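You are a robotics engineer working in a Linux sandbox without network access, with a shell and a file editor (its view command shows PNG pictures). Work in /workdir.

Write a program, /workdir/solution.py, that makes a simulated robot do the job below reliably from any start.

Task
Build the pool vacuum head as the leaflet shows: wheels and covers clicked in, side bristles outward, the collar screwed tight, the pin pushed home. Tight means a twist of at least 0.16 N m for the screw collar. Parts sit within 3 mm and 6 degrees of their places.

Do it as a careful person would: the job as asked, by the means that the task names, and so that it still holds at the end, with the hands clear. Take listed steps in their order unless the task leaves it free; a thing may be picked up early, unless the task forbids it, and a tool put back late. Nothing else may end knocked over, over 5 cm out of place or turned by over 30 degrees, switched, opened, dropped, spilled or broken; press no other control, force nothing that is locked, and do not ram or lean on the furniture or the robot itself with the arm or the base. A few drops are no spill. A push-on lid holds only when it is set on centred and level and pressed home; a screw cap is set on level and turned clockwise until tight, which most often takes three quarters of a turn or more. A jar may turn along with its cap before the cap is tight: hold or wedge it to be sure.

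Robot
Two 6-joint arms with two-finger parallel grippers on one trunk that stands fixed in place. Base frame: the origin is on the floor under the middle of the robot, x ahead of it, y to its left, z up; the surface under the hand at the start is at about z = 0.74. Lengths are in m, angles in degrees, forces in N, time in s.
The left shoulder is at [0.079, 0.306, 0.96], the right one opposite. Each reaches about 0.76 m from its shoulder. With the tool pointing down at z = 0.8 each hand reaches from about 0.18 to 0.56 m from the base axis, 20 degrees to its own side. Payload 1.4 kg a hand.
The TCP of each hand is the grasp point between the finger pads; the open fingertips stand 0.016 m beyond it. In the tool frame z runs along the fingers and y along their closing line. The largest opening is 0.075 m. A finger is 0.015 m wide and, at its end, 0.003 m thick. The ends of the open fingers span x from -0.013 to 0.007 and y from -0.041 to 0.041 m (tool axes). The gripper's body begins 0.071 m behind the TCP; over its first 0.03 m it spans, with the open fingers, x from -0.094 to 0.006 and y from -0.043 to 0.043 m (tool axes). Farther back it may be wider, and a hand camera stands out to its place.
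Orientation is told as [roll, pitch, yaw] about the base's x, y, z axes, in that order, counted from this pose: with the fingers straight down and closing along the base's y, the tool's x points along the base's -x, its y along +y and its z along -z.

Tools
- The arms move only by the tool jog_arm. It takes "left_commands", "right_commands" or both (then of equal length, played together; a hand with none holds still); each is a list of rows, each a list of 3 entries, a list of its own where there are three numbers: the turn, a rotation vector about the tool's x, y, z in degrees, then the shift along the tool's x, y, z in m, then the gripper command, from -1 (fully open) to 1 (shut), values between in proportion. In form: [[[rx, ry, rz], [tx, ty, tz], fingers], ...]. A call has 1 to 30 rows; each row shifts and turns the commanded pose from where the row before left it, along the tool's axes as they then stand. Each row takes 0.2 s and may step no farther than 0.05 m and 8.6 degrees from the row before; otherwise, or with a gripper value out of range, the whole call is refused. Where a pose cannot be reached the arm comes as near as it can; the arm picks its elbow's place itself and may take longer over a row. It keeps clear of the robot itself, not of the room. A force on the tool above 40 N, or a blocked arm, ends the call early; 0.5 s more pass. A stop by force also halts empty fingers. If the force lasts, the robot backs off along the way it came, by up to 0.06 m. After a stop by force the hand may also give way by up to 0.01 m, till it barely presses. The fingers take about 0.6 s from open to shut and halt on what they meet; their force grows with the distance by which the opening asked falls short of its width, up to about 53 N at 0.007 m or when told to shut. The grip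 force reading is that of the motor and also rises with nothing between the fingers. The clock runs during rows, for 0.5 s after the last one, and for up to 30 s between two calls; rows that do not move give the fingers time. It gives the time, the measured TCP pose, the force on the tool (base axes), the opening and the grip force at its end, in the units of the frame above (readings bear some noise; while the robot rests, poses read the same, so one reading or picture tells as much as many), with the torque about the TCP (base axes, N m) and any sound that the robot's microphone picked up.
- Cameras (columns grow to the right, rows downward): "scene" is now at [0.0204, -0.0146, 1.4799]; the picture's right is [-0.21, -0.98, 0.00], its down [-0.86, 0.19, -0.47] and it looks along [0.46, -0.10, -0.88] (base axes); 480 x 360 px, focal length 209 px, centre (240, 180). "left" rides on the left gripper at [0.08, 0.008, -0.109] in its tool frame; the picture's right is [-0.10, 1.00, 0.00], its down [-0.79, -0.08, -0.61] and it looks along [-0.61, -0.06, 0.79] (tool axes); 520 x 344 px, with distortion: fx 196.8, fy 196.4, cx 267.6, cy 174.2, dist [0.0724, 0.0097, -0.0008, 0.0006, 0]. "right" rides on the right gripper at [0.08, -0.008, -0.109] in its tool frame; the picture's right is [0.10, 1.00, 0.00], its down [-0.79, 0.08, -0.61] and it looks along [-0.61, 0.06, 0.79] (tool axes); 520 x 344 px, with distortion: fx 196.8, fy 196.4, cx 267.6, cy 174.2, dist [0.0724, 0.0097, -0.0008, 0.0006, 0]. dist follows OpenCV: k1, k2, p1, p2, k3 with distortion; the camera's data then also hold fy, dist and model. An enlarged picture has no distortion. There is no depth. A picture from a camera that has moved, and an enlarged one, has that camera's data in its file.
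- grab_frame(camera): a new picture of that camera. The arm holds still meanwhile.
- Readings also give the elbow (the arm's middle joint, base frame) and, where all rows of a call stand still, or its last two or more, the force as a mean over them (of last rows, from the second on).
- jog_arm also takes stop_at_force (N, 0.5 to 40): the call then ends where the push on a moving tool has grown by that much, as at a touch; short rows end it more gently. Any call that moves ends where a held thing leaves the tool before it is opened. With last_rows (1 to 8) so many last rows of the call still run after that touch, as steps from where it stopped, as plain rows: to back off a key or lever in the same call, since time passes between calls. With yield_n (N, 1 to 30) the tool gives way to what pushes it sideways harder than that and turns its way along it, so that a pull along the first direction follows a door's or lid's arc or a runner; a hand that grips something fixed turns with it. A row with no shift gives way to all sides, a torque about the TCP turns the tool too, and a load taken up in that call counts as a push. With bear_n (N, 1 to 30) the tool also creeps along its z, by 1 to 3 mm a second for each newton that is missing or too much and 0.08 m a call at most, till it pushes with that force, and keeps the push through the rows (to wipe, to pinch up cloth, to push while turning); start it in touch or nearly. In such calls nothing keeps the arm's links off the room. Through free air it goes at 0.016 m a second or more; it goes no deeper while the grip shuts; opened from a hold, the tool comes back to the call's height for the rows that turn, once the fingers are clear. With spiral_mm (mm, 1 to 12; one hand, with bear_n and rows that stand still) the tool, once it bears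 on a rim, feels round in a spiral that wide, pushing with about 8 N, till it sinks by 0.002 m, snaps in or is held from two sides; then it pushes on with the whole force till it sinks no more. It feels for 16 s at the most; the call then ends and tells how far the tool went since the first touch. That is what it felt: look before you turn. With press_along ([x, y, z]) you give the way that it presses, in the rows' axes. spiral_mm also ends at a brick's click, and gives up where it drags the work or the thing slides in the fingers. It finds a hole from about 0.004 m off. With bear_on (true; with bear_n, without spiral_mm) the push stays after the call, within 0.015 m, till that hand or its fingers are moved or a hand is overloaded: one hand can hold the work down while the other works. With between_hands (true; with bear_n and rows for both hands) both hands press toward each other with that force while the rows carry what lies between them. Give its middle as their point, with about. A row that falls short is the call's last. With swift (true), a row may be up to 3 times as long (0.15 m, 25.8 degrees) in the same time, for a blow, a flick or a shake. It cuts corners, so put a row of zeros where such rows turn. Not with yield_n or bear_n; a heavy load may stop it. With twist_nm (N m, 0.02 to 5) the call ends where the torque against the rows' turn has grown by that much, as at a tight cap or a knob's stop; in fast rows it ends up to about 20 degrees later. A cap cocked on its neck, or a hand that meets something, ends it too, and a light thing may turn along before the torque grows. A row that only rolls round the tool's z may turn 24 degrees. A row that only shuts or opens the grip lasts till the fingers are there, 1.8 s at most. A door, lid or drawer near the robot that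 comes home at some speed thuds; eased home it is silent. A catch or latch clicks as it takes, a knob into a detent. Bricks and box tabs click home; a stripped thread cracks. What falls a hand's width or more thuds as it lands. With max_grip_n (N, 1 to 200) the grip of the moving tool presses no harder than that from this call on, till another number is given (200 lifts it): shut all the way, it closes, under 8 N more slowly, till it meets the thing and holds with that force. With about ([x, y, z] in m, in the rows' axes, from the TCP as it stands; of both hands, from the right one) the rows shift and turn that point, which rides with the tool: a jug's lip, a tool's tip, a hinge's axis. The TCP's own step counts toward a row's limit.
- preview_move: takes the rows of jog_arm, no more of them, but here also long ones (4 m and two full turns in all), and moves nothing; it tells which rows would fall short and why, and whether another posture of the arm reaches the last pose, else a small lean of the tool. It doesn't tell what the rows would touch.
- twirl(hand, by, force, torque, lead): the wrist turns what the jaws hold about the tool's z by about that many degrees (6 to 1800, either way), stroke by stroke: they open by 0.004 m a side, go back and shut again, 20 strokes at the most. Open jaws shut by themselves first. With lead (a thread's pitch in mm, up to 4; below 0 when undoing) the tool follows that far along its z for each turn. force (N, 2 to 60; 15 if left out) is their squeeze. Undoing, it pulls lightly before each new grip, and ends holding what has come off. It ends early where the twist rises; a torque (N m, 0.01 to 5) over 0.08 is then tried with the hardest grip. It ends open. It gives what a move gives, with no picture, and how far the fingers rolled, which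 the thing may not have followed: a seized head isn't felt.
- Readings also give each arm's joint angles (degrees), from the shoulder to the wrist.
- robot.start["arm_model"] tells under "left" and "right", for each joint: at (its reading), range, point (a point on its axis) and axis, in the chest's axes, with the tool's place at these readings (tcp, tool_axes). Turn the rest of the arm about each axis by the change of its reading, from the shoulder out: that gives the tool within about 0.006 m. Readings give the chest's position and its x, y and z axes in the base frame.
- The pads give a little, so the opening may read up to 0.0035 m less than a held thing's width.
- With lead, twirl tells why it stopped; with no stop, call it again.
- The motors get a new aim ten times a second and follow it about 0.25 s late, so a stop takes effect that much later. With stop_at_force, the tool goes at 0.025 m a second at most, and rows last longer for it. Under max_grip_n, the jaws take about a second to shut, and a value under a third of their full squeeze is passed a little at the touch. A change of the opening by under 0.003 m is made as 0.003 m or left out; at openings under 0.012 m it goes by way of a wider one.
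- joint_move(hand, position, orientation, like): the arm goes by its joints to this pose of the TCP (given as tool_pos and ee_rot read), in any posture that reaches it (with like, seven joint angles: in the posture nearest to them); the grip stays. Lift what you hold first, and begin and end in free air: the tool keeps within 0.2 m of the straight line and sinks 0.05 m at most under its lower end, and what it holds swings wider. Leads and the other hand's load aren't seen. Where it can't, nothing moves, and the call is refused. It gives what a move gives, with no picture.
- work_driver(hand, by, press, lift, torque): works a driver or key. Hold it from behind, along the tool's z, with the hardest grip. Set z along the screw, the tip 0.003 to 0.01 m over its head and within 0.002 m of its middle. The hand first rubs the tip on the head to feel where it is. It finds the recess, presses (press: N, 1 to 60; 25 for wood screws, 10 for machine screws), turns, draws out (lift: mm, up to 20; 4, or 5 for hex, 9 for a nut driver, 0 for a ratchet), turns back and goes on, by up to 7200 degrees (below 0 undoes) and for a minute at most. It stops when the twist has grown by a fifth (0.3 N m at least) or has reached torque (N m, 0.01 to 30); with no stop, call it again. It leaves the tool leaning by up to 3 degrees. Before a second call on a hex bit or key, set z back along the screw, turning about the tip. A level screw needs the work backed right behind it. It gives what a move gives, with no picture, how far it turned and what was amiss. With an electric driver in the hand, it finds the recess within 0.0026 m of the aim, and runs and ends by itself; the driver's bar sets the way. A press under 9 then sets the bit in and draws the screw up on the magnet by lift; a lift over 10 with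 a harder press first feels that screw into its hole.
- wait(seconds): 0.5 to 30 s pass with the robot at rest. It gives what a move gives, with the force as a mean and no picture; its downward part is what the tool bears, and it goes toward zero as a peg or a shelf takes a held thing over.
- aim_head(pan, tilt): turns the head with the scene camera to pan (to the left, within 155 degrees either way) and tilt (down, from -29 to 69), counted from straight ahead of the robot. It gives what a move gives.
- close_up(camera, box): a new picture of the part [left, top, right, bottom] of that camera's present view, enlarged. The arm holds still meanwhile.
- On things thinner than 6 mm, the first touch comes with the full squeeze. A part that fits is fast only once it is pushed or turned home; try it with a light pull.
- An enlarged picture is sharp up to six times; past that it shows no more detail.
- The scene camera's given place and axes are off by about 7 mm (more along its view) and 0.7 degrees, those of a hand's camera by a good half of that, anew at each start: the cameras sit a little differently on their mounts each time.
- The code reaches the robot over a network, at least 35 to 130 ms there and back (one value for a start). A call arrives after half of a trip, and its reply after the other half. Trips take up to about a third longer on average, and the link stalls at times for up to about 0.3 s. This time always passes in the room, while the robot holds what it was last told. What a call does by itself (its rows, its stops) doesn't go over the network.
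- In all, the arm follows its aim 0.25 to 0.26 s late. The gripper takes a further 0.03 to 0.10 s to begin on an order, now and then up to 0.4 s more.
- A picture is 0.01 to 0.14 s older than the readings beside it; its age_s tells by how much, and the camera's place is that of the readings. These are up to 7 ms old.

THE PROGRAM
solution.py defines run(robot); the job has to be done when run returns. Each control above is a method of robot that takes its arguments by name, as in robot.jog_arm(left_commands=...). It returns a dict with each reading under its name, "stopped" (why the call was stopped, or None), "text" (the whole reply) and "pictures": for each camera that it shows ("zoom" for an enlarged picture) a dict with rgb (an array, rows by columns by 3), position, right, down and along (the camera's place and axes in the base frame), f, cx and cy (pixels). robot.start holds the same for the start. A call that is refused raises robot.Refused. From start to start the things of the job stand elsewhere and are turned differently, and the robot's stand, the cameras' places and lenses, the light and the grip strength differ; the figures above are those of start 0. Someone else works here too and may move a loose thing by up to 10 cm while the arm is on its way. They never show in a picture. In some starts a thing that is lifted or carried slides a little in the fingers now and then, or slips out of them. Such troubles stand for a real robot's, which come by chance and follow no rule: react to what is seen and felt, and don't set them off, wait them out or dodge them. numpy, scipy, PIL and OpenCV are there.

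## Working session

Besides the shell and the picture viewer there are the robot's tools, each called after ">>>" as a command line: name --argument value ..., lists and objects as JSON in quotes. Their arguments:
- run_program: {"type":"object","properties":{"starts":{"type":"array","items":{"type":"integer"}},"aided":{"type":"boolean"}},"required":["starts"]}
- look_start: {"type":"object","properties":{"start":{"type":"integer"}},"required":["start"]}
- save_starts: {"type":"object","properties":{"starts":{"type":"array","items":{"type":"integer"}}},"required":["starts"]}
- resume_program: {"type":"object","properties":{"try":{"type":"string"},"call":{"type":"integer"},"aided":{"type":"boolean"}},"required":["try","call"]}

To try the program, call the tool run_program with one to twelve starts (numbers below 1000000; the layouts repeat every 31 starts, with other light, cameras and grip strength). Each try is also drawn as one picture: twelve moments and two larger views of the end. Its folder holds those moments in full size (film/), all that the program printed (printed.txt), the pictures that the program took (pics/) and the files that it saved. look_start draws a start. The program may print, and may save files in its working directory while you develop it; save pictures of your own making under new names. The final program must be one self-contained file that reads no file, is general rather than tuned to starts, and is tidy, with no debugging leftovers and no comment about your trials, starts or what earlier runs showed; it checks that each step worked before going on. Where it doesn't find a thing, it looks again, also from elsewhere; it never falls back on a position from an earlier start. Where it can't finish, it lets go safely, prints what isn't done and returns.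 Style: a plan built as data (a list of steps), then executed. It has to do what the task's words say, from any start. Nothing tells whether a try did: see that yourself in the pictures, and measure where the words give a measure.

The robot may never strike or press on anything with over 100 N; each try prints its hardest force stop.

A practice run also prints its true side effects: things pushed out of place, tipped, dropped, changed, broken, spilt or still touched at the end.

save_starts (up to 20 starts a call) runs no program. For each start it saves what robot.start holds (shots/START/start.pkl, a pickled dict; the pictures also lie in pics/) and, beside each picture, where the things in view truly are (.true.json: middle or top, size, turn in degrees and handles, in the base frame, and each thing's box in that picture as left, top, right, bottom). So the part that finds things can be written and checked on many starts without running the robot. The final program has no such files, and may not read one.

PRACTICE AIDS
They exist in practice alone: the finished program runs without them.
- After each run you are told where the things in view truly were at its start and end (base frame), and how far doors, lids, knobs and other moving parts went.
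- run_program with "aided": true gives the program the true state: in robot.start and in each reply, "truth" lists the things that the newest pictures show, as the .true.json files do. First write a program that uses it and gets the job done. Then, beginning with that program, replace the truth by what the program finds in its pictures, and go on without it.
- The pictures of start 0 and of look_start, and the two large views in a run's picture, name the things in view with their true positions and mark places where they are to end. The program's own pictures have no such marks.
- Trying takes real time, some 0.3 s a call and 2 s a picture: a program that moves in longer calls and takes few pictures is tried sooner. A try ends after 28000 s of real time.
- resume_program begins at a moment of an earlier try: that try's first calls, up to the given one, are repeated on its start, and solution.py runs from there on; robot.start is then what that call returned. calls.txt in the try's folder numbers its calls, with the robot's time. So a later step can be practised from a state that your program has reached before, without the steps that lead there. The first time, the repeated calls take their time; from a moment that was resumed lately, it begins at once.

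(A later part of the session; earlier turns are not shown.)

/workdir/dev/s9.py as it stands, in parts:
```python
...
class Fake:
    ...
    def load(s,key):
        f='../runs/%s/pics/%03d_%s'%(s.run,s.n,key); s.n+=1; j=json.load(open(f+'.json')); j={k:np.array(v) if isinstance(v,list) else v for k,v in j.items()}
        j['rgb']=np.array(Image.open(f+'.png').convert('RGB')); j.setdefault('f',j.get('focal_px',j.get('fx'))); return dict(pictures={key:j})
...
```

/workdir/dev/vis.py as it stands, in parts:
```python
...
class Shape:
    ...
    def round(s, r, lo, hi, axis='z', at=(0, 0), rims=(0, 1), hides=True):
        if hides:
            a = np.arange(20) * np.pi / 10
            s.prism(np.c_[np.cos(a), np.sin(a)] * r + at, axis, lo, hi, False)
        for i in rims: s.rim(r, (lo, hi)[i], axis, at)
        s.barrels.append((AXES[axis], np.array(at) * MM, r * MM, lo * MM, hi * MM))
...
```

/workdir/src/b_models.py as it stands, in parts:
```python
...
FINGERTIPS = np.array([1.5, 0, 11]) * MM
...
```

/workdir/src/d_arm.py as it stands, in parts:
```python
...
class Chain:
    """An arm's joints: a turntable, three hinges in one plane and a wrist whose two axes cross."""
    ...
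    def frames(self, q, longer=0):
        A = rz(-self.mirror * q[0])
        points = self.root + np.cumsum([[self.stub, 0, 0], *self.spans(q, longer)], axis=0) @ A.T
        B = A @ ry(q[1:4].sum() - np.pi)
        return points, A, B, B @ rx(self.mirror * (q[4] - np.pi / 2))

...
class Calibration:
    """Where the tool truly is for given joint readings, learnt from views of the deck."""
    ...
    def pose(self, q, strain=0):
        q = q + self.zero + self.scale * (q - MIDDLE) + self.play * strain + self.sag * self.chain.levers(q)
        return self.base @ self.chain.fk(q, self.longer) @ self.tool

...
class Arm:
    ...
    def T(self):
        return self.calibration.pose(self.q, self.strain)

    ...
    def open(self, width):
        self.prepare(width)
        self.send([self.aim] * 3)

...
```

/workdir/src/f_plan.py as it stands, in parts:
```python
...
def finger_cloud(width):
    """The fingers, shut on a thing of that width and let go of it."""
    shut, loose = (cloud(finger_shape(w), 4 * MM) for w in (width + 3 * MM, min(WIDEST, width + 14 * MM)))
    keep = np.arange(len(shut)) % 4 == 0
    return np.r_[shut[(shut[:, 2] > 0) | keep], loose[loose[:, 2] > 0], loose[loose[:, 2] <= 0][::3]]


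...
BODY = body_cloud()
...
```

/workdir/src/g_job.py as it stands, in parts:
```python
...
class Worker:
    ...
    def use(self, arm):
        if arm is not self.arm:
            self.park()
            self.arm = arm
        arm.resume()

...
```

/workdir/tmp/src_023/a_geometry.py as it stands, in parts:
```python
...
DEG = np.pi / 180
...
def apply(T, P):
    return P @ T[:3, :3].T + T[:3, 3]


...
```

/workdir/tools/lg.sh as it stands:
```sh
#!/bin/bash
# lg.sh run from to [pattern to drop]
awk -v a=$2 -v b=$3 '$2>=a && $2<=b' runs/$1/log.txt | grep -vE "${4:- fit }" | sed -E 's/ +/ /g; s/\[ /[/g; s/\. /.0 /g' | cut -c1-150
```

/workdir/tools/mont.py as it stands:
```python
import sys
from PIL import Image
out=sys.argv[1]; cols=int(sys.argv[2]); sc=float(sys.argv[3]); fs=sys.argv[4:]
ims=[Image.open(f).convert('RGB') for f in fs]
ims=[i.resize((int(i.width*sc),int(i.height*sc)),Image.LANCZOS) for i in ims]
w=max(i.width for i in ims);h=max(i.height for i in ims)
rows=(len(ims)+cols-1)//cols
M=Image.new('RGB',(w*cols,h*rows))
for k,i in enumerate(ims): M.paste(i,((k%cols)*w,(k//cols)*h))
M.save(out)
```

```bash
cd /workdir; for r in 156 157 159 161 163 166 168 170; do echo == $r; grep -E "STEP|DROP|IDENT|TROUBLE|STOPPED" runs/026_start$r/log.txt | sed -E 's/ +/ /g; s/\[ /[/g; s/\. /.0 /g; s/real [0-9]+ cpu [0-9]+//; s/\{.name.: //; s/Trouble|Lost//' | cut -c1-135 | awk '{k=$3" "$4" "$5" "$6" "$7" "$8; if (k!=p) print; p=k}' | head -42; done
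```

```text
== 156
 0 0 STEP 0 find the parts and calibrate the arms 
 102 229 STEP 1 fit the wheel no.0 1 
 124 274 DROP wheel True [420.0 16.0 825.7] tilt 14
 127 279 TROUBLE ('the wheel has slipped out of the fingers') 
 145 315 IDENT wheel True [424.0 -58.8 772.0 ] up [0.24, -0.84, 0.48] ['vacuum head deck', 'centre': [0.381, -0.106, 0.771], 'size': [0
 184 425 DROP wheel True [406.4 -221.6 805.2] tilt 10
 187 430 TROUBLE ('the wheel has slipped out of the fingers') 
 204 457 IDENT wheel True [389.1 -247.6 773.4] up [-0.11, -0.83, 0.54] ['vacuum head deck', 'centre': [0.381, -0.106, 0.771], 'size': [
 221 517 TROUBLE Halted('right hand out of reach, approached as far as the arm can') 
 272 628 STEP 2 fit the wheel no.0 2 
 278 648 TROUBLE ('the wheel is not where it was') 
 340 753 STEP 13 fit the brush no.0 1 
 352 775 DROP brush False [358.0 -118.7 859.4] tilt 33
 355 781 TROUBLE ('the brush has slipped out of the fingers') 
 374 844 IDENT brush True [216.3 -189.8 753.9] up [0.01, 0.01, -1.0] ['vacuum head deck', 'centre': [0.378, -0.106, 0.771], 'size': [0.
 430 975 DROP brush False [331.8 89.1 799.1] tilt 56
 433 982 TROUBLE ('the brush has slipped out of the fingers') 
 451 1039 IDENT brush True [319.9 109.5 752.4] up [0.02, -0.03, 1.0] ['vacuum head deck', 'centre': [0.378, -0.106, 0.771], 'size': [0.
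 490 1127 STEP 14 fit the brush no.0 2 
 534 1192 STEP 15 fit the ring 
 564 1244 DROP ring True [432.5 -53.8 838.2] tilt 18
 567 1250 TROUBLE ('the ring has slipped out of the fingers') 
 585 1286 IDENT ring True [485.1 -60.5 743.4] up [0.01, -0.0, 1.0] ['vacuum head deck', 'centre': [0.377, -0.107, 0.771], 'size': [0.36
== 157
 0 0 STEP 0 find the parts and calibrate the arms 
 125 271 STEP 5 fit the weight no.0 1 
 140 305 DROP weight False [492.1 206.7 795.6] tilt 27
 143 310 TROUBLE ('the weight has slipped out of the fingers') 
 161 354 IDENT weight True [493.6 201.7 747.7] up [-0.01, -0.0, 1.0] ['vacuum head deck', 'centre': [0.346, -0.071, 0.771], 'size': [0.
 190 406 STEP 6 fit the weight no.0 2 
 221 449 STEP 16 fit the swivel 
 237 487 DROP swivel True [436.4 -3.4 815.2] tilt 18
 240 493 TROUBLE ('the swivel has slipped out of the fingers') 
 259 534 IDENT swivel True [494.0 14.9 759.6] up [0.11, -0.99, -0.03] ['vacuum head deck', 'centre': [0.345, -0.07, 0.771], 'size': [0.
 308 632 TROUBLE ('something holds the hand back') 
 355 699 STEP 17 fit the collar 
 374 741 DROP collar False [446.4 -101.8 840.3] tilt 23
 377 747 TROUBLE ('the collar has slipped out of the fingers') 
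 395 781 IDENT collar False [436.7 198.8 769.3] up [0.0, 0.0, 1.0] ['vacuum head deck', 'centre': [0.345, -0.07, 0.771], 'size': [0.36,
 410 812 IDENT collar False [343.9 -156.2 787.2] up [0.0, 0.0, 1.0] ['vacuum head deck', 'centre': [0.345, -0.07, 0.771], 'size': [0.36
 460 897 TROUBLE ('the collar is not in its seat') 
 803 1392 STEP 19 fit the fork 
 821 1426 DROP fork False [492.3 -228.1 825.4] tilt 11
 824 1431 TROUBLE ('the fork has slipped out of the fingers') 
 897 1563 STEP 20 fit the pin 
 934 1623 DROP pin True [291.1 -43.6 813.9] tilt 9
 937 1628 TROUBLE ('the pin has slipped out of the fingers') 
 959 1672 IDENT pin True [261.8 -74.4 746.3] up [0.01, -0.0, 1.0] ['vacuum head deck', 'centre': [0.345, -0.07, 0.771], 'size': [0.36, 
1026 1786 STEP 21 push the pin home 
== 159
 0 0 STEP 0 find the parts and calibrate the arms 
 95 201 STEP 5 fit the weight no.0 1 
 102 221 TROUBLE ('the weight is not where it was') 
 130 272 DROP weight True [385.3 119.6 800.8] tilt 13
 133 278 TROUBLE ('the weight has slipped out of the fingers') 
 151 321 IDENT weight True [340.5 122.4 746.9] up [-0.02, 0.0, 1.0] ['vacuum head deck', 'centre': [0.452, -0.036, 0.771], 'size': [0.3
 172 364 DROP weight True [373.5 19.1 803.7] tilt 19
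 175 370 TROUBLE ('the weight has slipped out of the fingers') 
 198 428 IDENT weight True [338.2 26.0 754.2] up [-1.0, 0.0, -0.01] ['vacuum head deck', 'centre': [0.452, -0.035, 0.771], 'size': [0.3
 277 586 STEP 6 fit the weight no.0 2 
 323 654 STEP 13 fit the brush no.0 1 
 330 673 TROUBLE ('the brush is out of reach') 
 345 715 DROP brush True [500.9 -178.2 813.6] tilt 14
 348 721 TROUBLE ('the brush has slipped out of the fingers') 
 371 806 IDENT brush False [573.2 146.5 764.2] up [0.0, 0.0, 1.0] ['vacuum head deck', 'centre': [0.452, -0.036, 0.771], 'size': [0.36,
 384 855 IDENT brush False [421.6 -177.2 791.5] up [0.0, 0.0, 1.0] ['vacuum head deck', 'centre': [0.452, -0.036, 0.771], 'size': [0.36
 523 1102 STEP 15 fit the ring 
 543 1135 DROP ring True [455.7 -79.1 852.6] tilt 20
 546 1141 TROUBLE ('the ring has slipped out of the fingers') 
 564 1172 IDENT ring True [453.7 -106.2 766.8] up [-0.22, 0.36, 0.9] ['vacuum head deck', 'centre': [0.453, -0.036, 0.771], 'size': [0.
 617 1260 STEP 16 fit the swivel 
 647 1310 STEP 19 fit the fork 
 665 1357 DROP fork True [460.3 44.5 866.9] tilt 4
 668 1362 TROUBLE ('the fork has slipped out of the fingers') 
 704 1458 TROUBLE ('the fork is not where it was') 
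 982 2092 STEP 21 push the pin home 
1009 2139 DROP pin True [515.4 -162.3 797.8] tilt 4
1012 2144 TROUBLE ('the pin has slipped out of the fingers') 
1048 2227 TROUBLE ('the pin is out of reach') 
== 161
 0 0 STEP 0 find the parts and calibrate the arms 
 106 237 STEP 5 fit the weight no.0 1 
 120 260 DROP weight True [387.2 225.9 799.7] tilt 14
 123 266 TROUBLE ('the weight has slipped out of the fingers') 
 141 307 IDENT weight True [385.4 234.3 767.3] up [-0.2, -0.01, 0.98] ['vacuum head deck', 'centre': [0.381, 0.106, 0.771], 'size': [0.
 155 343 DROP weight True [369.8 74.8 839.5] tilt 5
 158 348 TROUBLE ('the weight has slipped out of the fingers') 
 177 399 IDENT weight True [360.3 89.7 769.5] up [-1.0, 0.01, 0.05] ['vacuum head deck', 'centre': [0.381, 0.108, 0.771], 'size': [0.36
 236 528 DROP weight False [331.1 -11.7 826.8] tilt 55
 239 533 TROUBLE ('the weight has slipped out of the fingers') 
 257 569 IDENT weight True [351.1 33.2 766.3] up [0.02, -0.0, -1.0] ['vacuum head deck', 'centre': [0.382, 0.108, 0.771], 'size': [0.36
 359 751 STEP 6 fit the weight no.0 2 
 393 806 STEP 7 fit the weight no.0 3 
 429 860 STEP 8 fit the weight no.0 4 
 462 906 STEP 9 fit the cover no.0 1 
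 480 943 DROP cover True [333.7 -29.8 808.6] tilt 11
 483 948 TROUBLE ('the cover has slipped out of the fingers') 
 504 996 IDENT cover True [332.8 -28.0 763.1] up [0.03, 0.01, 1.0] ['vacuum head deck', 'centre': [0.381, 0.107, 0.771], 'size': [0.36,
 517 1031 DROP cover True [371.6 36.4 826.8] tilt 4
 520 1038 TROUBLE ('the cover has slipped out of the fingers') 
 540 1093 IDENT cover True [383.9 58.1 773.4] up [1.0, 0.0, 0.0] ['vacuum head deck', 'centre': [0.381, 0.107, 0.771], 'size': [0.36, 0
 544 1120 TROUBLE ('the cover is out of reach') 
 590 1280 STEP 10 fit the cover no.0 2 
 595 1294 TROUBLE ('the cover is out of reach') 
== 163
 0 0 STEP 0 find the parts and calibrate the arms 
 99 214 STEP 5 fit the weight no.0 1 
 114 239 DROP weight True [424.1 134.6 821.0 ] tilt 10
 117 244 TROUBLE ('the weight has slipped out of the fingers') 
 135 286 IDENT weight True [414.1 111.9 768.5] up [-0.21, -0.01, 0.98] ['vacuum head deck', 'centre': [0.416, 0.001, 0.771], 'size': [0
 148 318 STOPPED stopped in row 8 (left hand): the held thing left the tool; the commanded pose is now the measured one | time: 317.8 l
 149 319 TROUBLE Halted('stopped in row 8 (left hand): the held thing left the tool; the commanded pose is now the measured one') 
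 169 368 IDENT weight True [320.7 119.9 754.4] up [-1.0, 0.01, 0.02] ['vacuum head deck', 'centre': [0.416, 0.001, 0.771], 'size': [0.3
 212 464 STOPPED stopped in row 12 (left hand): the arm was blocked (forearm on something outside); the commanded pose is now the measu
 213 464 TROUBLE Halted('stopped in row 12 (left hand): the arm was blocked (forearm on something outside); the commanded pose is now t
 217 471 TROUBLE Halted('left hand out of reach, approached as far as the arm can') 
 245 509 STEP 6 fit the weight no.0 2 
 247 514 TROUBLE Halted('left hand out of reach, approached as far as the arm can') 
 287 565 STEP 16 fit the swivel 
 290 567 TROUBLE Halted('left hand out of reach, approached as far as the arm can') 
 339 589 STEP 17 fit the collar 
 342 592 TROUBLE Halted('left hand out of reach, approached as far as the arm can') 
 389 626 STEP 19 fit the fork 
 392 630 TROUBLE Halted('left hand out of reach, approached as far as the arm can') 
 441 676 STEP 21 push the pin home 
 441 676 TROUBLE IndexError('list index out of range') Traceback (most recent call last):
== 166
 0 0 STEP 0 find the parts and calibrate the arms 
 102 218 STEP 5 fit the weight no.0 1 
 117 247 DROP weight True [316.2 -99.2 800.6] tilt 17
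 120 252 TROUBLE ('the weight has slipped out of the fingers') 
 140 304 IDENT weight False [335.4 197.8 775.3] up [0.0, 0.0, 1.0] ['vacuum head deck', 'centre': [0.382, 0.036, 0.771], 'size': [0.36,
 154 343 IDENT weight True [257.9 -74.2 746.3] up [-0.01, 0.01, -1.0] ['vacuum head deck', 'centre': [0.382, 0.036, 0.771], 'size': [0.
 201 437 TROUBLE ('something holds the hand back') 
 335 670 DROP weight False [370.9 -219.4 796.9] tilt 5
 338 675 TROUBLE ('the weight has slipped out of the fingers') 
 356 715 IDENT weight True [368.7 -223.0 748.6] up [-0.02, 0.01, 1.0] ['vacuum head deck', 'centre': [0.382, 0.036, 0.771], 'size': [0.
 384 763 STEP 6 fit the weight no.0 2 
 419 820 STEP 13 fit the brush no.0 1 
 434 857 DROP brush True [349.4 -54.8 817.8] tilt 15
 437 863 TROUBLE ('the brush has slipped out of the fingers') 
 457 929 IDENT brush False [349.4 300.5 763.7] up [0.0, 0.0, 1.0] ['vacuum head deck', 'centre': [0.382, 0.035, 0.771], 'size': [0.36, 
 475 988 IDENT brush True [360.7 -59.1 783.6] up [-0.0, -0.02, 1.0] ['vacuum head deck', 'centre': [0.382, 0.035, 0.771], 'size': [0.36
 569 1181 STEP 15 fit the ring 
 588 1213 DROP ring False [391.2 35.4 833.6] tilt 6
 591 1219 TROUBLE ('the ring has slipped out of the fingers') 
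 609 1252 IDENT ring True [404.4 58.6 760.1] up [0.07, 0.11, 0.99] ['vacuum head deck', 'centre': [0.368, 0.027, 0.771], 'size': [0.36,
 647 1321 STEP 16 fit the swivel 
 678 1362 STEP 19 fit the fork 
 700 1407 DROP fork False [456.9 -18.7 845.3] tilt 34
 703 1412 TROUBLE ('the fork has slipped out of the fingers') 
 727 1483 TROUBLE ('the fork is not where it was') 
 797 1649 IDENT collar True [532.6 -50.6 751.7] up [0.01, 0.0, 1.0] ['vacuum head deck', 'centre': [0.368, 0.027, 0.771], 'size': [0.36
 805 1678 TROUBLE ('the fork is not where it was') 
1109 2394 STEP 21 push the pin home 
1126 2428 DROP pin False [504.0 -141.5 768.2] tilt 2
1129 2432 TROUBLE ('the pin has slipped out of the fingers') 
== 168
 0 0 STEP 0 find the parts and calibrate the arms 
 123 277 STEP 1 fit the wheel no.0 1 
 139 316 DROP wheel True [342.1 40.2 854.7] tilt 18
 142 321 TROUBLE ('the wheel has slipped out of the fingers') 
 160 355 IDENT wheel False [326.6 12.2 777.6] up [0.0, 0.0, 1.0] ['vacuum head deck', 'centre': [0.346, 0.0, 0.771], 'size': [0.36, 0.1
 173 385 IDENT wheel False [277.4 354.3 759.2] up [0.0, 0.0, 1.0] ['vacuum head deck', 'centre': [0.346, 0.0, 0.771], 'size': [0.36, 0.
 225 514 DROP wheel False [441.1 100.9 787.9] tilt 29
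 228 519 TROUBLE ('the wheel has slipped out of the fingers') 
 247 559 IDENT wheel True [476.2 67.8 755.3] up [-0.23, -0.84, 0.49] ['vacuum head deck', 'centre': [0.346, 0.0, 0.771], 'size': [0.36,
 321 712 STEP 2 fit the wheel no.0 2 
 401 841 STEP 13 fit the brush no.0 1 
 418 878 DROP brush False [332.1 -203.6 785.7] tilt 38
 421 885 TROUBLE ('the brush has slipped out of the fingers') 
 443 956 IDENT brush True [345.0 -198.2 751.8] up [0.01, -0.02, 1.0] ['vacuum head deck', 'centre': [0.344, 0.0, 0.771], 'size': [0.36,
 457 1008 DROP brush False [327.8 139.0 825.3] tilt 32
 460 1014 TROUBLE ('the brush has slipped out of the fingers') 
 480 1083 IDENT brush True [354.0 97.9 774.4] up [0.01, -0.03, -1.0] ['vacuum head deck', 'centre': [0.343, 0.0, 0.771], 'size': [0.36,
 577 1272 STEP 14 fit the brush no.0 2 
 629 1352 STEP 15 fit the ring 
 654 1402 DROP ring False [413.5 95.2 816.2] tilt 44
 657 1408 TROUBLE ('the ring has slipped out of the fingers') 
 675 1443 IDENT ring True [428.4 48.6 742.1] up [0.0, -0.01, 1.0] ['vacuum head deck', 'centre': [0.343, 0.002, 0.771], 'size': [0.36, 
== 170
 0 0 STEP 0 find the parts and calibrate the arms 
 130 298 STEP 5 fit the weight no.0 1 
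 143 320 DROP weight False [302.3 57.3 815.4] tilt 16
 146 326 TROUBLE ('the weight has slipped out of the fingers') 
 164 363 IDENT weight True [303.9 58.7 750.9] up [0.15, -0.06, 0.99] ['vacuum head deck', 'centre': [0.381, -0.177, 0.771], 'size': [0.
 178 397 DROP weight True [415.5 -258.2 797.6] tilt 4
 181 402 TROUBLE ('the weight has slipped out of the fingers') 
 201 439 IDENT weight True [417.4 -253.2 769.6] up [0.0, -0.0, 1.0] ['vacuum head deck', 'centre': [0.381, -0.177, 0.771], 'size': [0.3
 216 473 DROP weight True [370.8 -90.2 799.5] tilt 14
 219 478 TROUBLE ('the weight has slipped out of the fingers') 
 237 519 IDENT weight True [383.2 -87.4 768.7] up [0.03, -0.0, 1.0] ['vacuum head deck', 'centre': [0.381, -0.177, 0.771], 'size': [0.3
 269 575 STEP 6 fit the weight no.0 2 
 312 637 STEP 7 fit the weight no.0 3 
 360 710 STEP 8 fit the weight no.0 4 
 394 756 STEP 9 fit the cover no.0 1 
 412 790 DROP cover True [431.1 -268.5 818.1] tilt 12
 415 796 TROUBLE ('the cover has slipped out of the fingers') 
 434 833 IDENT cover True [481.0 -256.3 757.9] up [1.0, 0.01, 0.03] ['vacuum head deck', 'centre': [0.38, -0.177, 0.771], 'size': [0.36
 473 916 DROP cover True [331.6 -27.3 837.3] tilt 15
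 476 923 TROUBLE ('the cover has slipped out of the fingers') 
 495 972 IDENT cover True [289.0 -13.4 756.9] up [-0.12, -0.26, 0.96] ['vacuum head deck', 'centre': [0.38, -0.177, 0.771], 'size': [0.
 541 1048 STEP 10 fit the cover no.0 2 
```

```bash
cd /workdir; for d in runs/0{15,16,17,18,19,20,21,22,23,24}_start*; do [ -f $d/log.txt ] && awk -v d=$d '/ take /{k=$4} /left the tool/ && /STOPPED/{print d, k, $2}' $d/log.txt; done | sed 's/runs\///' | tr '\n' ';'; echo; for d in runs/0{15,16,17,18,19,20,21,22,23,24}_start*; do [ -f $d/log.txt ] && grep -h " grip " $d/log.txt | wc -l; done | paste -sd+ | bc; for d in runs/0{15,16,17,18,19,20,21,22,23,24}_start*; do [ -f $d/log.txt ] && grep -h " take " $d/log.txt | awk '{print $4}'; done | sort | uniq -c; grep -h "slipped" runs/0{15,16,17,18,19,20,21,22,24}_start*/log.txt | awk '{print $5}' | sort | uniq -c
```

```text
017_start31 weight 424;017_start35 collar 741;017_start42 weight 470;017_start49 weight 576;020_start69 weight 388;021_start101 brush 1396;021_start101 brush 1662;021_start109 brush 975;021_start111 collar 1670;021_start97 weight 1018;021_start98 ring 1456;021_start98 collar 1634;024_start124 weight 268;024_start127 weight 327;024_start127 weight 583;024_start128 weight 346;
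      5 21
     28 22
     58 brush
     19 collar
     67 cover
     41 fork
     49 pin
     19 ring
     26 swivel
    204 weight
     63 wheel
      1 {'leftbash: bc: command not found
```

```bash
cd /workdir; tools/lg.sh 026_start163 368 515 " fit |trim" | cut -c1-260; grep -E "STOPPED" runs/026_start163/log.txt | head -3; sed -n '205,222p' runs/026_start163/calls.txt | cut -c1-260
```

```text
 169 368 IDENT weight True [320.7 119.9 754.4] up [-1.0, 0.01, 0.02] [{'name': 'vacuum head deck', 'centre': [0.416, 0.001, 0.771], 'size': [0.36, 0.1
 173 386 take weight left 23.7 at [322.2 119.3 753.2] w 0.0536 q [28.3 39.8 105.1 43.8 88.4 37.7]
 179 395 grip 53.8 53.6 44.9
 181 398 held 0.71 [0.0 0.1 -0.1 0.3 -0.5 0.6] w 53.8
 181 398 place False [276.0 229.8 765.7] q [2.6 15.6 148.0 19.7 84.2 95.4]
 196 426 take weight left 12.9 at [271.1 226.0 757.9] w 0.0536 q [47.1 49.9 110.7 57.6 118.3 -32.6]
 206 446 KEYS {'the left forearm leant on something, up to 16 N': ''}
 207 449 KEYS {'the left forearm leant on something, up to 26 N': ''}
 208 452 KEYS {'the left forearm leant on something, up to 28 N': ''}
 209 455 KEYS {'the left forearm leant on something, up to 29 N': ''}
 210 458 KEYS {'the left forearm leant on something, up to 31 N': '', 'hardest press of base, trunk or arm so far': '31 N'}
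 211 461 KEYS {'the left forearm leant on something, up to 35 N': ''}
 212 464 KEYS {'the left forearm leant on something, up to 43 N': '', 'stops so far': '1', 'stopped in row 12 (left hand)': 'the arm was blocked (fore
 212 464 STOPPED stopped in row 12 (left hand): the arm was blocked (forearm on something outside); the commanded pose is now the measured one | time:
 213 464 TROUBLE Halted('stopped in row 12 (left hand): the arm was blocked (forearm on something outside); the commanded pose is now the measured one
 214 464 KEYS {'left hand out of reach, approached as far as the arm can': 'row 1 (row 1: joint 4 at its end (1 is at the shoulder); short by 0.013 m 
 217 471 TROUBLE Halted('left hand out of reach, approached as far as the arm can') 
 221 477 TROUBLE Halted('left hand out of reach, approached as far as the arm can') 
 225 484 TROUBLE Halted('left hand out of reach, approached as far as the arm can') 
 229 490 TROUBLE Halted('left hand out of reach, approached as far as the arm can') 
 233 495 TROUBLE Halted('left hand out of reach, approached as far as the arm can') 
 237 502 TROUBLE Halted('left hand out of reach, approached as far as the arm can') 
 241 508 TROUBLE Halted('left hand out of reach, approached as far as the arm can') 
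 245 509 STATE 05
 247 514 TROUBLE Halted('left hand out of reach, approached as far as the arm can') 
 148   318 STOPPED stopped in row 8 (left hand): the held thing left the tool; the commanded pose is now the measured one | time: 317.8 left_tool_pos: [0.3233, 0.1279, 0.8307] left_ee_rot: [-11.9, -4.9, -91.4] left_wrist_force: [1.8, -0.5, -0.9] left_moment: [0.02, 0.03, -0.01] left_gripper_width: 0.0 left_grasp_force: 2.7 left_joint angles: [34.3, 28.9, 0.0, 103.5, 55.0, 79.5, -58.3] left_elbow: [0.1821, 0.217, 1.1911] 
 212   464 STOPPED stopped in row 12 (left hand): the arm was blocked (forearm on something outside); the commanded pose is now the measured one | time: 463.5 left_tool_pos: [0.286, 0.2065, 0.841] left_ee_rot: [-35.3, 72.4, -132.5] left_wrist_force: [2.6, -2.2, -3.9] left_moment: [0.07, 0.03, 0.11] left_gripper_width: 0.0718 left_grasp_force: 0.0 left_joint angles: [52.7, 64.7, 0.0, 94.7, 91.3, 131.6, -23.5] left_elbow: [0.2171, 0.094, 1.0728]
205 443.8 s jog_arm
206 446.3 s jog_arm
207 448.9 s jog_arm
208 451.8 s jog_arm
209 454.6 s jog_arm
210 457.6 s jog_arm
211 460.7 s jog_arm
212 463.5 s jog_arm
213 464.3 s jog_arm
214 470.8 s jog_arm
215 471.6 s jog_arm
216 477.4 s jog_arm
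217 478.2 s jog_arm
218 483.9 s jog_arm
219 484.7 s jog_arm
220 490.1 s jog_arm
221 490.9 s jog_arm
222 495.2 s jog_arm
```

```bash
cd /workdir; tools/lg.sh 026_start163 426 447 " xxx" | cut -c1-200; grep -E "^ *214 " runs/026_start163/log.txt | cut -c1-400; ls runs/026_start163/ runs/026_start163/film; cd dev; cat > /tmp/a.py <<'EOF'
from lib2 import *
D=pickle.load(open('../runs/026_start163/data.pkl','rb'))
for m in D['moves']:
    if 420<m['t']<480: print('%.0f'%m['t'],m['side'],np.round(m['q0']/DEG,1),'->',np.round(m['goal']/DEG,1),'got',np.round(m['q']/DEG,1))
S=pickle.load(open('../shots/8/start.pkl','rb')); print(S['arm_model']['left']['range'])
EOF
PYTHONPATH=. python /tmp/a.py
```

```text
 196 426 fit 44 inspect weight [1.86, 0.64] [271.1 226.0 757.9]
 196 426 take weight left 12.9 at [271.1 226.0 757.9] w 0.0536 q [47.1 49.9 110.7 57.6 118.3 -32.6]
 198 429 fit 45 inspect weight [1.98, 0.54] [270.8 229.0 754.5]
 200 432 fit 46 inspect weight [1.93, 0.5] [271.3 230.9 754.8]
 206 446 KEYS {'the left forearm leant on something, up to 16 N': ''}
 214   464 KEYS {'left hand out of reach, approached as far as the arm can': 'row 1 (row 1: joint 4 at its end (1 is at the shoulder); short by 0.013 m and 4.0 degrees)'}
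runs/026_start163/:
calls.txt
data.pkl
film
film.png
log.txt
ov
pics
printed.txt
solution.py
state

runs/026_start163/film:
00_0s.png
01_33s.png
02_65s.png
03_92s.png
04_134s.png
05_184s.png
06_232s.png
07_304s.png
08_386s.png
09_455s.png
10_572s.png
11_687s.pngTraceback (most recent call last):
  File "/tmp/a.py", line 1, in <module>
    from lib2 import *
  File "/workdir/dev/lib2.py", line 3, in <module>
    for _f in sorted(glob.glob(os.path.join(_d,'../src/*.py'))): exec(compile(open(_f).read(),_f,'exec'))
                                                                 ~~~~^^^^^^^^^^^^^^^^^^^^^^^^^^^^^^^^^^^^
  File "/workdir/dev/../src/a_geometry.py", line 5, in <module>
    import cv2
ModuleNotFoundError: No module named 'cv2'
```

View /workdir/runs/026_start163/film.png

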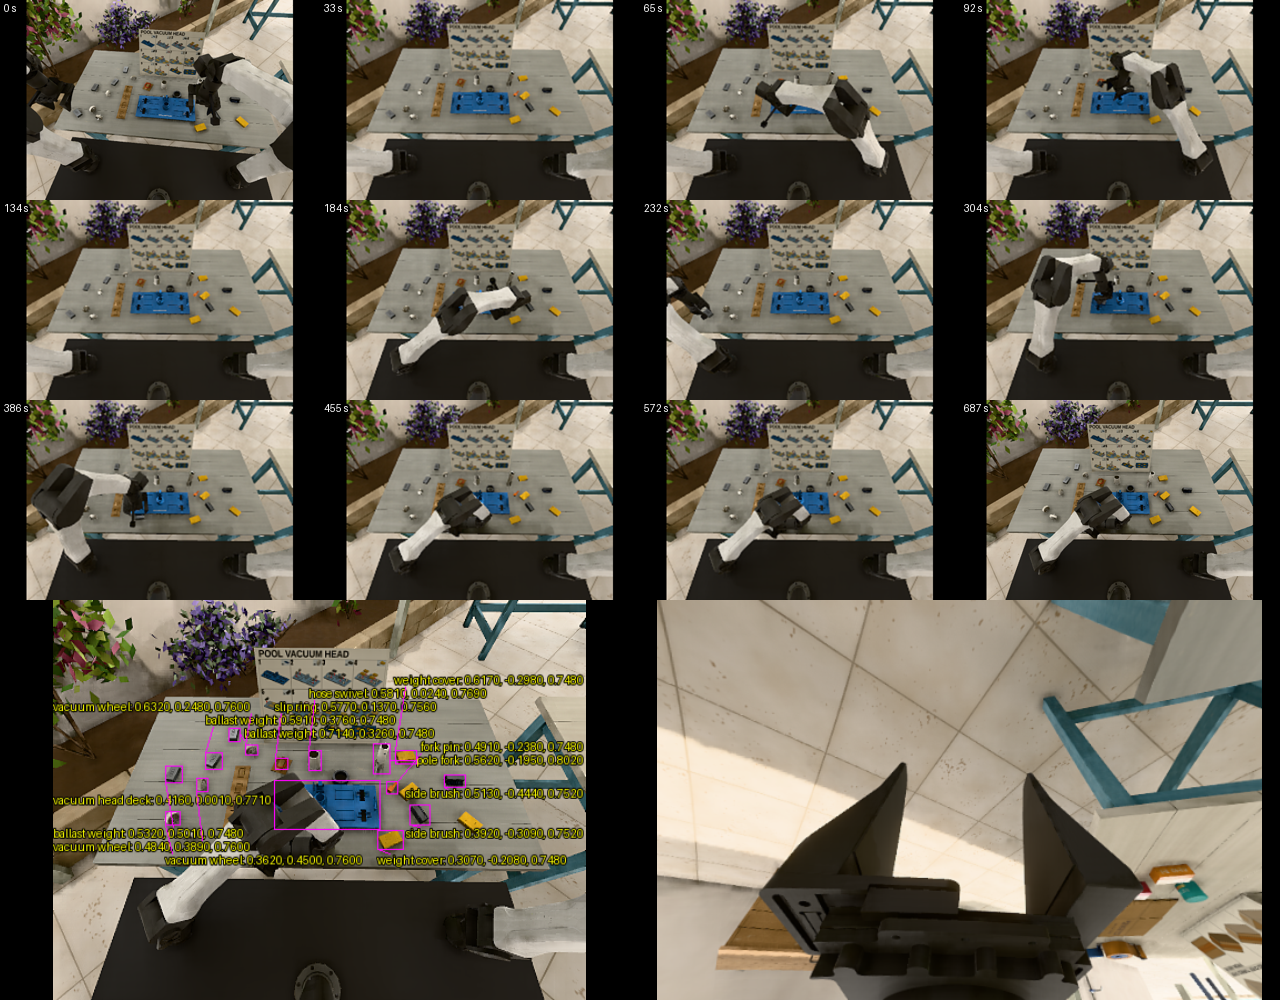

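```bash
cd /workdir/dev; PYTHONPATH=.:$PYTHONPATH python /tmp/a.py
```

```text
425 left [  2.5   1.9 142.5  40.   84.2  95.7] -> [ 46.   36.5 113.1  65.8 117.6 -34.6] got [ 45.9  36.3 113.   65.7 117.5 -34.5]
426 left [ 45.9  36.3 113.   65.7 117.5 -34.5] -> [ 45.9  38.8 113.4  63.2 117.5 -34.5] got [ 45.9  38.8 113.6  63.3 117.5 -34.5]
429 left [ 45.9  38.8 113.6  63.3 117.5 -34.5] -> [ 47.   44.  111.3  62.8 118.3 -32.7] got [ 47.   43.8 111.4  62.5 118.5 -32.7]
432 left [ 47.   43.8 111.4  62.5 118.5 -32.7] -> [ 48.1  53.5 108.8  59.3 121.  -30.1] got [ 48.3  52.3 108.7  61.5 121.6 -29.3]
434 left [ 48.3  52.3 108.7  61.5 121.6 -29.3] -> [ 48.3  58.7 104.1  64.8 123.1 -26.5] got [ 49.2  56.4 102.8  70.5 123.2 -26.2]
436 left [ 49.2  56.4 102.8  70.5 123.2 -26.2] -> [ 49.2  60.7 102.8  70.5 123.2 -26.2] got [ 49.8  57.1 102.4  71.5 124.6 -25.4]
439 left [ 49.8  57.1 102.4  71.5 124.6 -25.4] -> [ 49.8  61.7 102.4  71.5 124.6 -25.4] got [ 50.1  58.3 101.2  74.  125.8 -25. ]
441 left [ 50.1  58.3 101.2  74.  125.8 -25. ] -> [ 50.1  63.1 101.2  74.  125.8 -25. ] got [ 50.9  59.5 100.1  75.7 127.9 -23.6]
444 left [ 50.9  59.5 100.1  75.7 127.9 -23.6] -> [ 50.9  65.1 100.1  75.7 127.9 -23.6] got [ 51.7  61.3  98.7  78.5 130.2 -22.3]
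446 left [ 51.7  61.3  98.7  78.5 130.2 -22.3] -> [ 51.7  67.4  98.7  78.5 130.2 -22.3] got [ 52.3  62.5  97.8  80.6 132.  -21.2]
449 left [ 52.3  62.5  97.8  80.6 132.  -21.2] -> [ 52.3  68.3  97.8  80.6 132.  -21.2] got [ 52.4  63.2  96.4  83.2 131.3 -21.5]
452 left [ 52.4  63.2  96.4  83.2 131.3 -21.5] -> [ 52.4  70.   96.4  83.2 131.3 -21.5] got [ 52.4  64.1  95.   86.  131.4 -21.4]
455 left [ 52.4  64.1  95.   86.  131.4 -21.4] -> [ 52.4  71.5  95.   86.  131.4 -21.4] got [ 52.4  64.9  93.4  88.8 131.4 -21.4]
458 left [ 52.4  64.9  93.4  88.8 131.4 -21.4] -> [ 52.4  73.3  93.4  88.8 131.4 -21.4] got [ 52.4  66.5  91.5  91.8 131.4 -21.3]
461 left [ 52.4  66.5  91.5  91.8 131.4 -21.3] -> [ 52.4  75.4  91.5  91.8 131.4 -21.3] got [ 52.4  67.6  89.7  94.9 131.4 -21.2]
[[-148.0, 173.0], [-88.0, 118.0], [0.0, 0.0], [2.0, 175.0], [-88.0, 88.0], [2.0, 178.0], [-118.0, 118.0]]
```

```bash
cd /workdir; ls runs/026_start163/ov | tail -8; python tools/mont.py tmp/m.png 3 0.8 runs/026_start163/ov/04[3-6]*.jpg runs/026_start163/film/09_455s.png; cd dev; cat > /tmp/a.py <<'EOF'
from lib2 import *
S=pickle.load(open('../runs/026_start163/state/00.pkl','rb'))
st=pickle.load(open('../shots/8/start.pkl','rb'))
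ch=Chain(st['arm_model']['left'],np.array(st['chest position'])); cal=Calibration(ch); cal.use(S['arms'][0]['cal'])
print('lengths',ch.lengths*1e3,'tcp',ch.tcp*1e3,'deck',S['deck'][:3,3])
for q in ([47,43.8,111.4,62.5,118.5,-32.7],[48.3,52.3,108.7,61.5,121.6,-29.3],[49.2,56.4,102.8,70.5,123.2,-26.2],[51.7,61.3,98.7,78.5,130.2,-22.3],[52.4,67.6,89.7,94.9,131.4,-21.2]):
    q=np.radians(q); T=cal.pose(q); P=ch.frames(q)[0]
    B=apply(T,BODY); F=apply(T,finger_cloud(.0716))
    print('tips',apply(T,FINGERTIPS)*1e3,'lean %.0f'%(np.arccos(-T[2,2])/DEG),'x',T[:3,0],'y',T[:3,1],'body low',B[B[:,2].argmin()]*1e3,'fing',F[F[:,2].argmin()]*1e3,'J4',P[2]*1e3,'wrist',P[3]*1e3)
print([(n,np.round(T[:3,3]*1e3)) for n,T in S['loose'] if n in('tray','wheel')])
EOF
PYTHONPATH=.:$PYTHONPATH python /tmp/a.py
```

```text
039_inspect_weight.jpg
040_inspect_weight.jpg
041_inspect_weight.jpg
042_held_weight.jpg
043_held_weight.jpg
044_inspect_weight.jpg
045_inspect_weight.jpg
046_inspect_weight.jpg
lengths [264.04 252.24  73.96] tcp [ 43.94  -0.12 166.34] deck [ 0.42 -0.    0.76]
tips [271.99 219.95 790.81] lean 42 x [-0.    0.74  0.67] y [ 1. -0.  0.] body low [224.92  96.17 784.98] fing [234.18 219.59 783.69] J4 [305.36  36.87 953.38] wrist [274.52  69.95 894.87]
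tips [270.84 223.56 764.68] lean 47 x [-0.01  0.68  0.74] y [ 1.   -0.01  0.02] body low [222.64 101.38 746.77] fing [233.05 220.53 756.9 ] J4 [302.93  27.33 909.41] wrist [269.69  64.63 854.88]
tips [271.81 220.63 777.28] lean 54 x [0.01 0.59 0.8 ] y [ 1.   -0.01 -0.01] body low [317.25  99.85 747.  ] fing [310.18 139.58 762.19] J4 [310.12  10.22 898.45] wrist [273.26  52.91 850.61]
tips [279.87 218.6  793.13] lean 63 x [0.04 0.45 0.89] y [ 0.99 -0.11  0.01] body low [220.94 110.82 743.34] fing [232.41 146.36 764.9 ] J4 [302.67  -7.3  877.15] wrist [263.59  42.19 838.51]
tips [285.56 209.73 821.04] lean 74 x [0.16 0.27 0.95] y [ 0.98 -0.12 -0.13] body low [310.4  103.01 746.44] fing [310.42 135.43 774.88] J4 [312.47 -27.86 857.8 ] wrist [269.5   27.93 835.19]
[('tray', array([460., 269., 739.])), ('wheel', array([323., 392., 760.])), ('wheel', array([375., 448., 760.])), ('wheel', array([644., 243., 760.])), ('wheel', array([497., 386., 760.]))]
```

View /workdir/tmp/m.png

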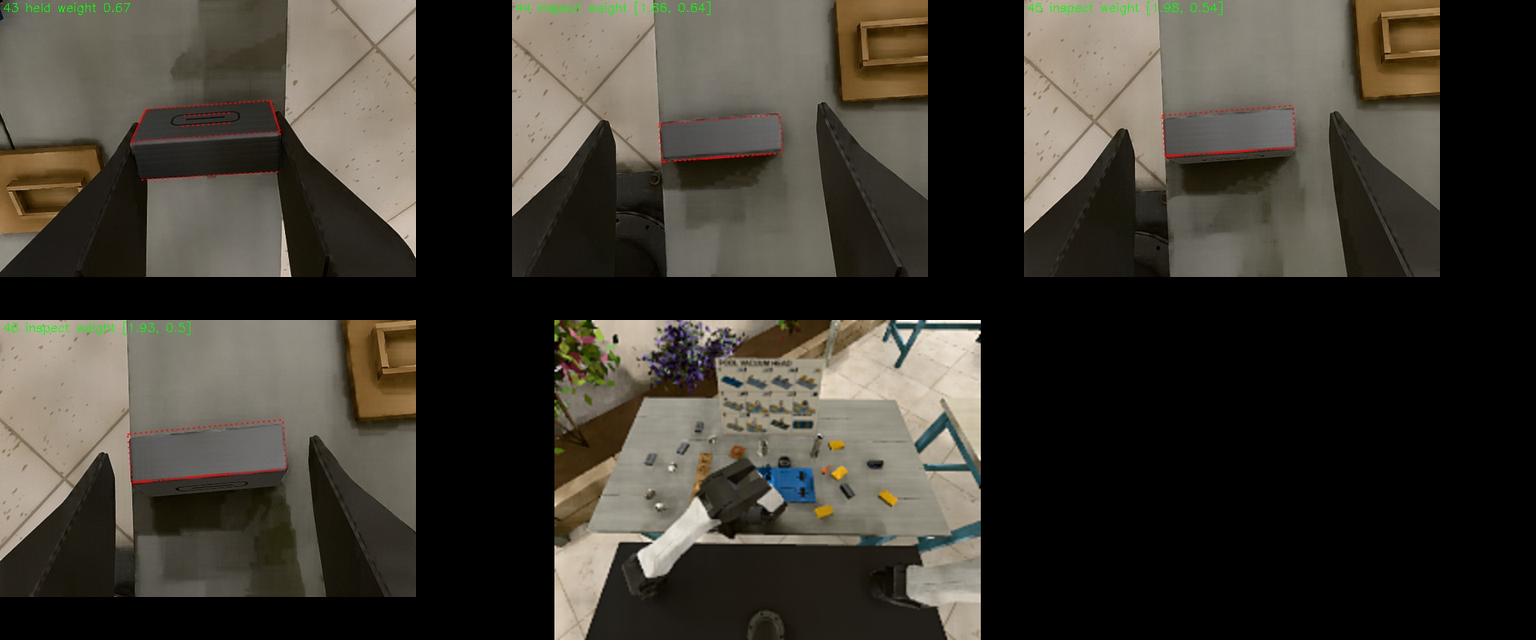

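```bash
cd /workdir; tools/lg.sh 026_start166 1407 1700 "trim|fit .* deck" | head -40; echo; tools/lg.sh 026_start159 1357 1560 "trim" | head -24; echo; tools/lg.sh 026_start159 2139 2240 "trim" | head -20
```

```text
 700 1407 DROP fork False [456.9 -18.7 845.3] tilt 34
 702 1408 HEARD thud
 702 1410 KEYS {'heard': 'thud'}
 703 1412 TROUBLE Lost('the fork has slipped out of the fingers') 
 709 1423 suspects [(1.57, [551.0, 97.0, 785.0]), (0.8, [361.0, 229.0, 775.0]), (0.93, [409.0, -101.0, 791.0]), (0.67, [347.0, -94.0, 822.0]), (0.91, 
 721 1454 overview 0.52 [-1.0 -0.5 0.4 -0.2 0.5 -0.1]
 727 1483 fit 182 inspect fork [0.51, 0.17] [531.1 132.9 803.4]
 727 1483 TROUBLE Lost('the fork is not where it was') 
 741 1494 overview 0.52 [0.0 -0.0 0.0 -0.1 0.1 0.0 ]
 746 1524 sweep [0.6 -0.2 0.7] ['fork']
 749 1529 sweep [0.6 -0.4 0.7] ['fork']
 752 1534 sweep [0.3 -0.5 0.7] ['fork']
 756 1545 sweep [0.3 -0.2 0.7] ['fork']
 760 1557 sweep [0.6 0.0 0.7] ['collar']
 767 1586 sweep [0.6 0.2 0.7] ['collar']
 771 1598 sweep [0.6 0.4 0.7] ['collar']
 774 1603 sweep [0.3 0.5 0.7] ['collar']
 777 1608 sweep [0.3 0.3 0.7] ['collar']
 780 1616 sweep [0.3 0.0 0.7] ['collar']
 783 1620 suspects [(1.48, [373.0, 6.0, 764.0]), (2.14, [524.0, -44.0, 762.0]), (1.13, [336.0, 139.0, 790.0]), (1.16, [397.0, 136.0, 790.0]), (1.53, [
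 797 1649 fit 183 fallen collar 2.25 [532.6 -50.6 751.7]
 797 1649 fit 184 fallen collar 2.25 [532.6 -50.6 751.7]
 797 1649 fit 185 fallen collar 2.25 [532.6 -50.6 751.7]
 797 1649 IDENT collar True [532.6 -50.6 751.7] up [0.01, 0.0, 1.0] [{'name': 'vacuum head deck', 'centre': [0.368, 0.027, 0.771], 'size': [0.36, 0.15
 805 1678 fit 186 inspect fork [0.23, 0.11] [529.8 -81.2 801.2]
 805 1678 TROUBLE Lost('the fork is not where it was') 
 819 1690 overview 0.52 [0.0 0.0 0.0 -0.1 0.1 -0.0 ]

 665 1357 DROP fork True [460.3 44.5 866.9] tilt 4
 668 1362 TROUBLE Lost('the fork has slipped out of the fingers') 
 673 1372 suspects [(1.72, [450.0, 24.0, 820.0]), (0.89, [470.0, 123.0, 819.0]), (0.9, [470.0, 123.0, 819.0]), (0.83, [411.0, 55.0, 777.0]), (1.37, [3
 685 1398 overview 0.44 [0.0 0.6 0.4 0.1 -0.1 0.1]
 688 1417 sweep [0.6 -0.2 0.7] ['brush', 'fork']
 692 1430 sweep [0.6 -0.4 0.7] ['brush', 'fork']
 696 1441 sweep [0.4 -0.5 0.7] ['brush', 'fork']
 700 1452 sweep [0.4 -0.3 0.7] []
 704 1458 fit 167 inspect fork [0.56, 0.14] [243.0 -121.2 801.2]
 704 1458 TROUBLE Lost('the fork is not where it was') 
 718 1470 overview 0.44 [-0.0 -0.0 -0.0 0.1 -0.0 -0.0 ]
 721 1493 sweep [0.6 -0.2 0.7] ['brush', 'fork']
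 725 1506 sweep [0.6 -0.4 0.7] ['brush', 'fork']
 729 1517 sweep [0.4 -0.5 0.7] ['brush', 'fork']
 733 1528 sweep [0.4 -0.3 0.7] []
 737 1535 fit 168 inspect fork [0.5, 0.15] [243.2 -132.1 802.7]
 737 1535 TROUBLE Lost('the fork is not where it was') 
 751 1546 overview 0.44 [0.0 0.0 -0.0 0.1 -0.0 -0.0 ]

1009 2139 DROP pin True [515.4 -162.3 797.8] tilt 4
1012 2144 TROUBLE Lost('the pin has slipped out of the fingers') 
1018 2157 suspects [(2.1, [514.0, -161.0, 767.0])]
1029 2168 overview 0.44 [0.0 -0.0 0.0 0.1 -0.0 -0.0 ]
1032 2187 sweep [0.6 -0.2 0.7] ['brush', 'fork']
1036 2199 sweep [0.6 -0.4 0.7] ['brush', 'fork']
1040 2210 sweep [0.4 -0.5 0.7] ['brush', 'fork']
1044 2221 sweep [0.4 -0.3 0.7] []
1048 2227 fit 180 inspect pin [1.7, 0.38] [514.4 -157.3 750.8]
1048 2227 TROUBLE Trouble('the pin is out of reach') 
1054 2236 fit 181 inspect pin [1.92, 0.42] [514.6 -159.9 752.6]
1054 2236 TROUBLE Trouble('the pin is out of reach') 
```

```bash
cd /workdir; cat src/c_vision.py | sed -n '1,345p' | grep -n "^def \|^class \|^    def " ; sed -n '/^def blobs/,/^def mosaic/p' src/c_vision.py; cat dev/s10.py
```

```text
5:def ramp(v, lo, hi):
9:def given_pose(shot):
14:class Picture:
17:    def __init__(self, shot, T, distance):
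24:    def pixels(self, C):
27:    def project(self, P):
30:    def rays(self, u):
33:    def on_plane(self, u, point, normal=UP):
37:    def ground(self, z):
42:    def scale(self, point):
46:    def grain(self):
55:    def tone(self, name):
69:    def cover(self, shape, T):
78:def neutral(red, yellow):
82:def deck_blue(light, red, yellow):
100:def in_view(shape, T, P, pic, others):
110:def visible(shape, T, pic, others=(), gap=5):
122:def read(image, u):
126:def window_sum(image, u, weights, reach):
139:def likeness(shape, tone, T, pic, others=(), reach=0):
152:def search(shape, tone, guesses, pic, others, reach, normal=UP):
166:def search_views(kind, point, pics, others, reach):
180:def edge_marks(image, u, n, reach):
196:def choose_marks(residual, strength, sigma):
203:def slopes(pic, T, P, n):
211:def belief(shift, turn, R=np.eye(3)):
217:class Outline:
220:    def __init__(self, shape, T, pics, others=(), tone=None, gap=5):
231:    def best(self, starts, info, step, margin, prior=None):
241:    def fit(self, T, info, reaches, prior=None):
265:def fit(shape, T, pics, info, others=(), reaches=(3, 1.2, 0.5), prior=None, tone=None):
273:def measure(shape, T, pics, info, others, prior=None):
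280:def blobs(pic, kind, free, count):
296:def bristliness(T, pic, others):
308:def rating(kind, T, quality, pic, others):
315:def match(kind, guesses, pic, others, reach, tries=3, info=belief((6, 6, 2), (1, 1, 10))):
324:def share_seen(shape, T, pic, others):
331:def mosaic(robot):
def blobs(pic, kind, free, count):
    """The pixels in the free part of the picture at which patches of the kind's tone stand out most."""
    size = (0.05 if kind is DECK else 0.008) * pic.f / pic.distance
    tone = pic.tone(kind.tone) + (0.7 * pic.tone('dark') if kind.tone == 'white' else 0)
    tone = cv2.medianBlur(tone, 5)
    if kind is not DECK:
        tone = cv2.morphologyEx(tone, cv2.MORPH_TOPHAT, np.ones((int(9 * size),) * 2))
    tone = cv2.GaussianBlur(tone * free, (0, 0), size)
    rows, columns = np.nonzero((tone > 0.1) & (tone == cv2.dilate(tone, np.ones((int(size * 2) * 2 + 1,) * 2))))
    peaks = []
    for u in np.c_[columns, rows][np.argsort(-tone[rows, columns])].astype(float):
        if len(peaks) < count and all(norm(u - other) > 2.5 * size for other in peaks):
            peaks.append(u)
    return peaks


def bristliness(T, pic, others):
    """How well a brush at T suits the picture in where it is navy or striped, and where plain."""
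    total = 0.0
    for row, bristly in BRUSH_ROWS:
        u = pic.project(apply(T, row[in_view(BRUSH.shape, T, row, pic, others)]))
        if len(u) > 8:
            stripes = np.median(abs(np.diff(np.log(read(pic.image, u).mean(1) + 10))))
            seen = max(ramp(stripes, 0.06, 0.12), read(pic.tone('navy'), u).mean())
            total += len(u) / len(row) * (seen - 0.5 if bristly else -seen)
    return total / 4


def rating(kind, T, quality, pic, others):
    """How plainly the picture shows the thing at T: by the fit, the edges, the outline's colour and the inside's."""
    edges, outline = likeness(kind.shape, kind.tone, T, pic, others).ravel()
    inside = cv2.mean(pic.tone(kind.tone), pic.cover(kind.shape, T))[0]
    return float(quality + edges + 0.5 * outline + 0.5 * inside + (kind is BRUSH and bristliness(T, pic, others)))


def match(kind, guesses, pic, others, reach, tries=3, info=belief((6, 6, 2), (1, 1, 10))):
    """The best poses of a thing that lies within reach of one of the guesses: (rating, pose), best first."""
    found = []
    for _, T in search(kind.shape, kind.tone, guesses, pic, others, reach)[:tries]:
        T, quality = fit(kind.shape, T, [pic], info, others, (5, 3, 2))
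        found.append((rating(kind, T, quality, pic, others), T))
    return sorted(found, key=lambda f: -f[0])


def share_seen(shape, T, pic, others):
    """The share of the shape's edges that neither other things nor the picture's border cut off."""
    eye = apply(inv(T), pic.T[:3, 3])
    points = shape.samples(eye, 4 / pic.scale(T[:3, 3]))[0]
    return len(visible(shape, T, pic, others, 4)[0]) / max(1, (~shape.hides(points, eye)).sum())


def mosaic(robot):
from lib2 import *
import lib2
ims=[]
def bench(d):
    B=Bench(None); B.deck,B.middle=d['deck'],d['middle']; B.fitted=[Thing(KINDS[n],T) for n,T in d['fitted']]; B.loose=[Thing(KINDS[n],T) for n,T in d['loose']]; return B
got={}
lib2.dev_fit=lambda st,name,score,T,*a: got.update(score=score,T=T)
for run in sys.argv[1:]:
    D=pickle.load(open('../runs/%s/data.pkl'%run,'rb'))
    for d in (D['views'] or [])[:7]:
        if not d['views']: continue
        B=bench(d); kind=KINDS[d['name']]; views=[[unpic(p) for p in v] for v in d['views']]; t=time.time()
        ok=B.identify(kind,d['T'][:3,3],views); T=got['T']; print(run,int(d['t']),kind.name,ok,'%.2f'%got['score'],T[:3,3]*1e3,T[2,:3],'%.0fs'%(time.time()-t))
        if got['score']>.8:
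          for _,p in (views*3)[:3]:
            u=p.project(T[:3,3]); s=(1.2 if kind is FORK else 2)/(p.scale(T[:3,3])*MM); im=(255*(p.rgb/255.)**.6).astype(np.uint8); over(p,kind.shape,T,[],im=im)
            im=cv2.warpAffine(im,np.float32([[s,0,100-s*u[0]],[0,s,80-s*u[1]]]),(200,160),flags=cv2.INTER_CUBIC)
            cv2.putText(im,'%s %d %s'%(run[9:],d['t'],ok),(3,12),0,.4,(255,0,0),1); ims.append(im)
sheet(ims,6)
```

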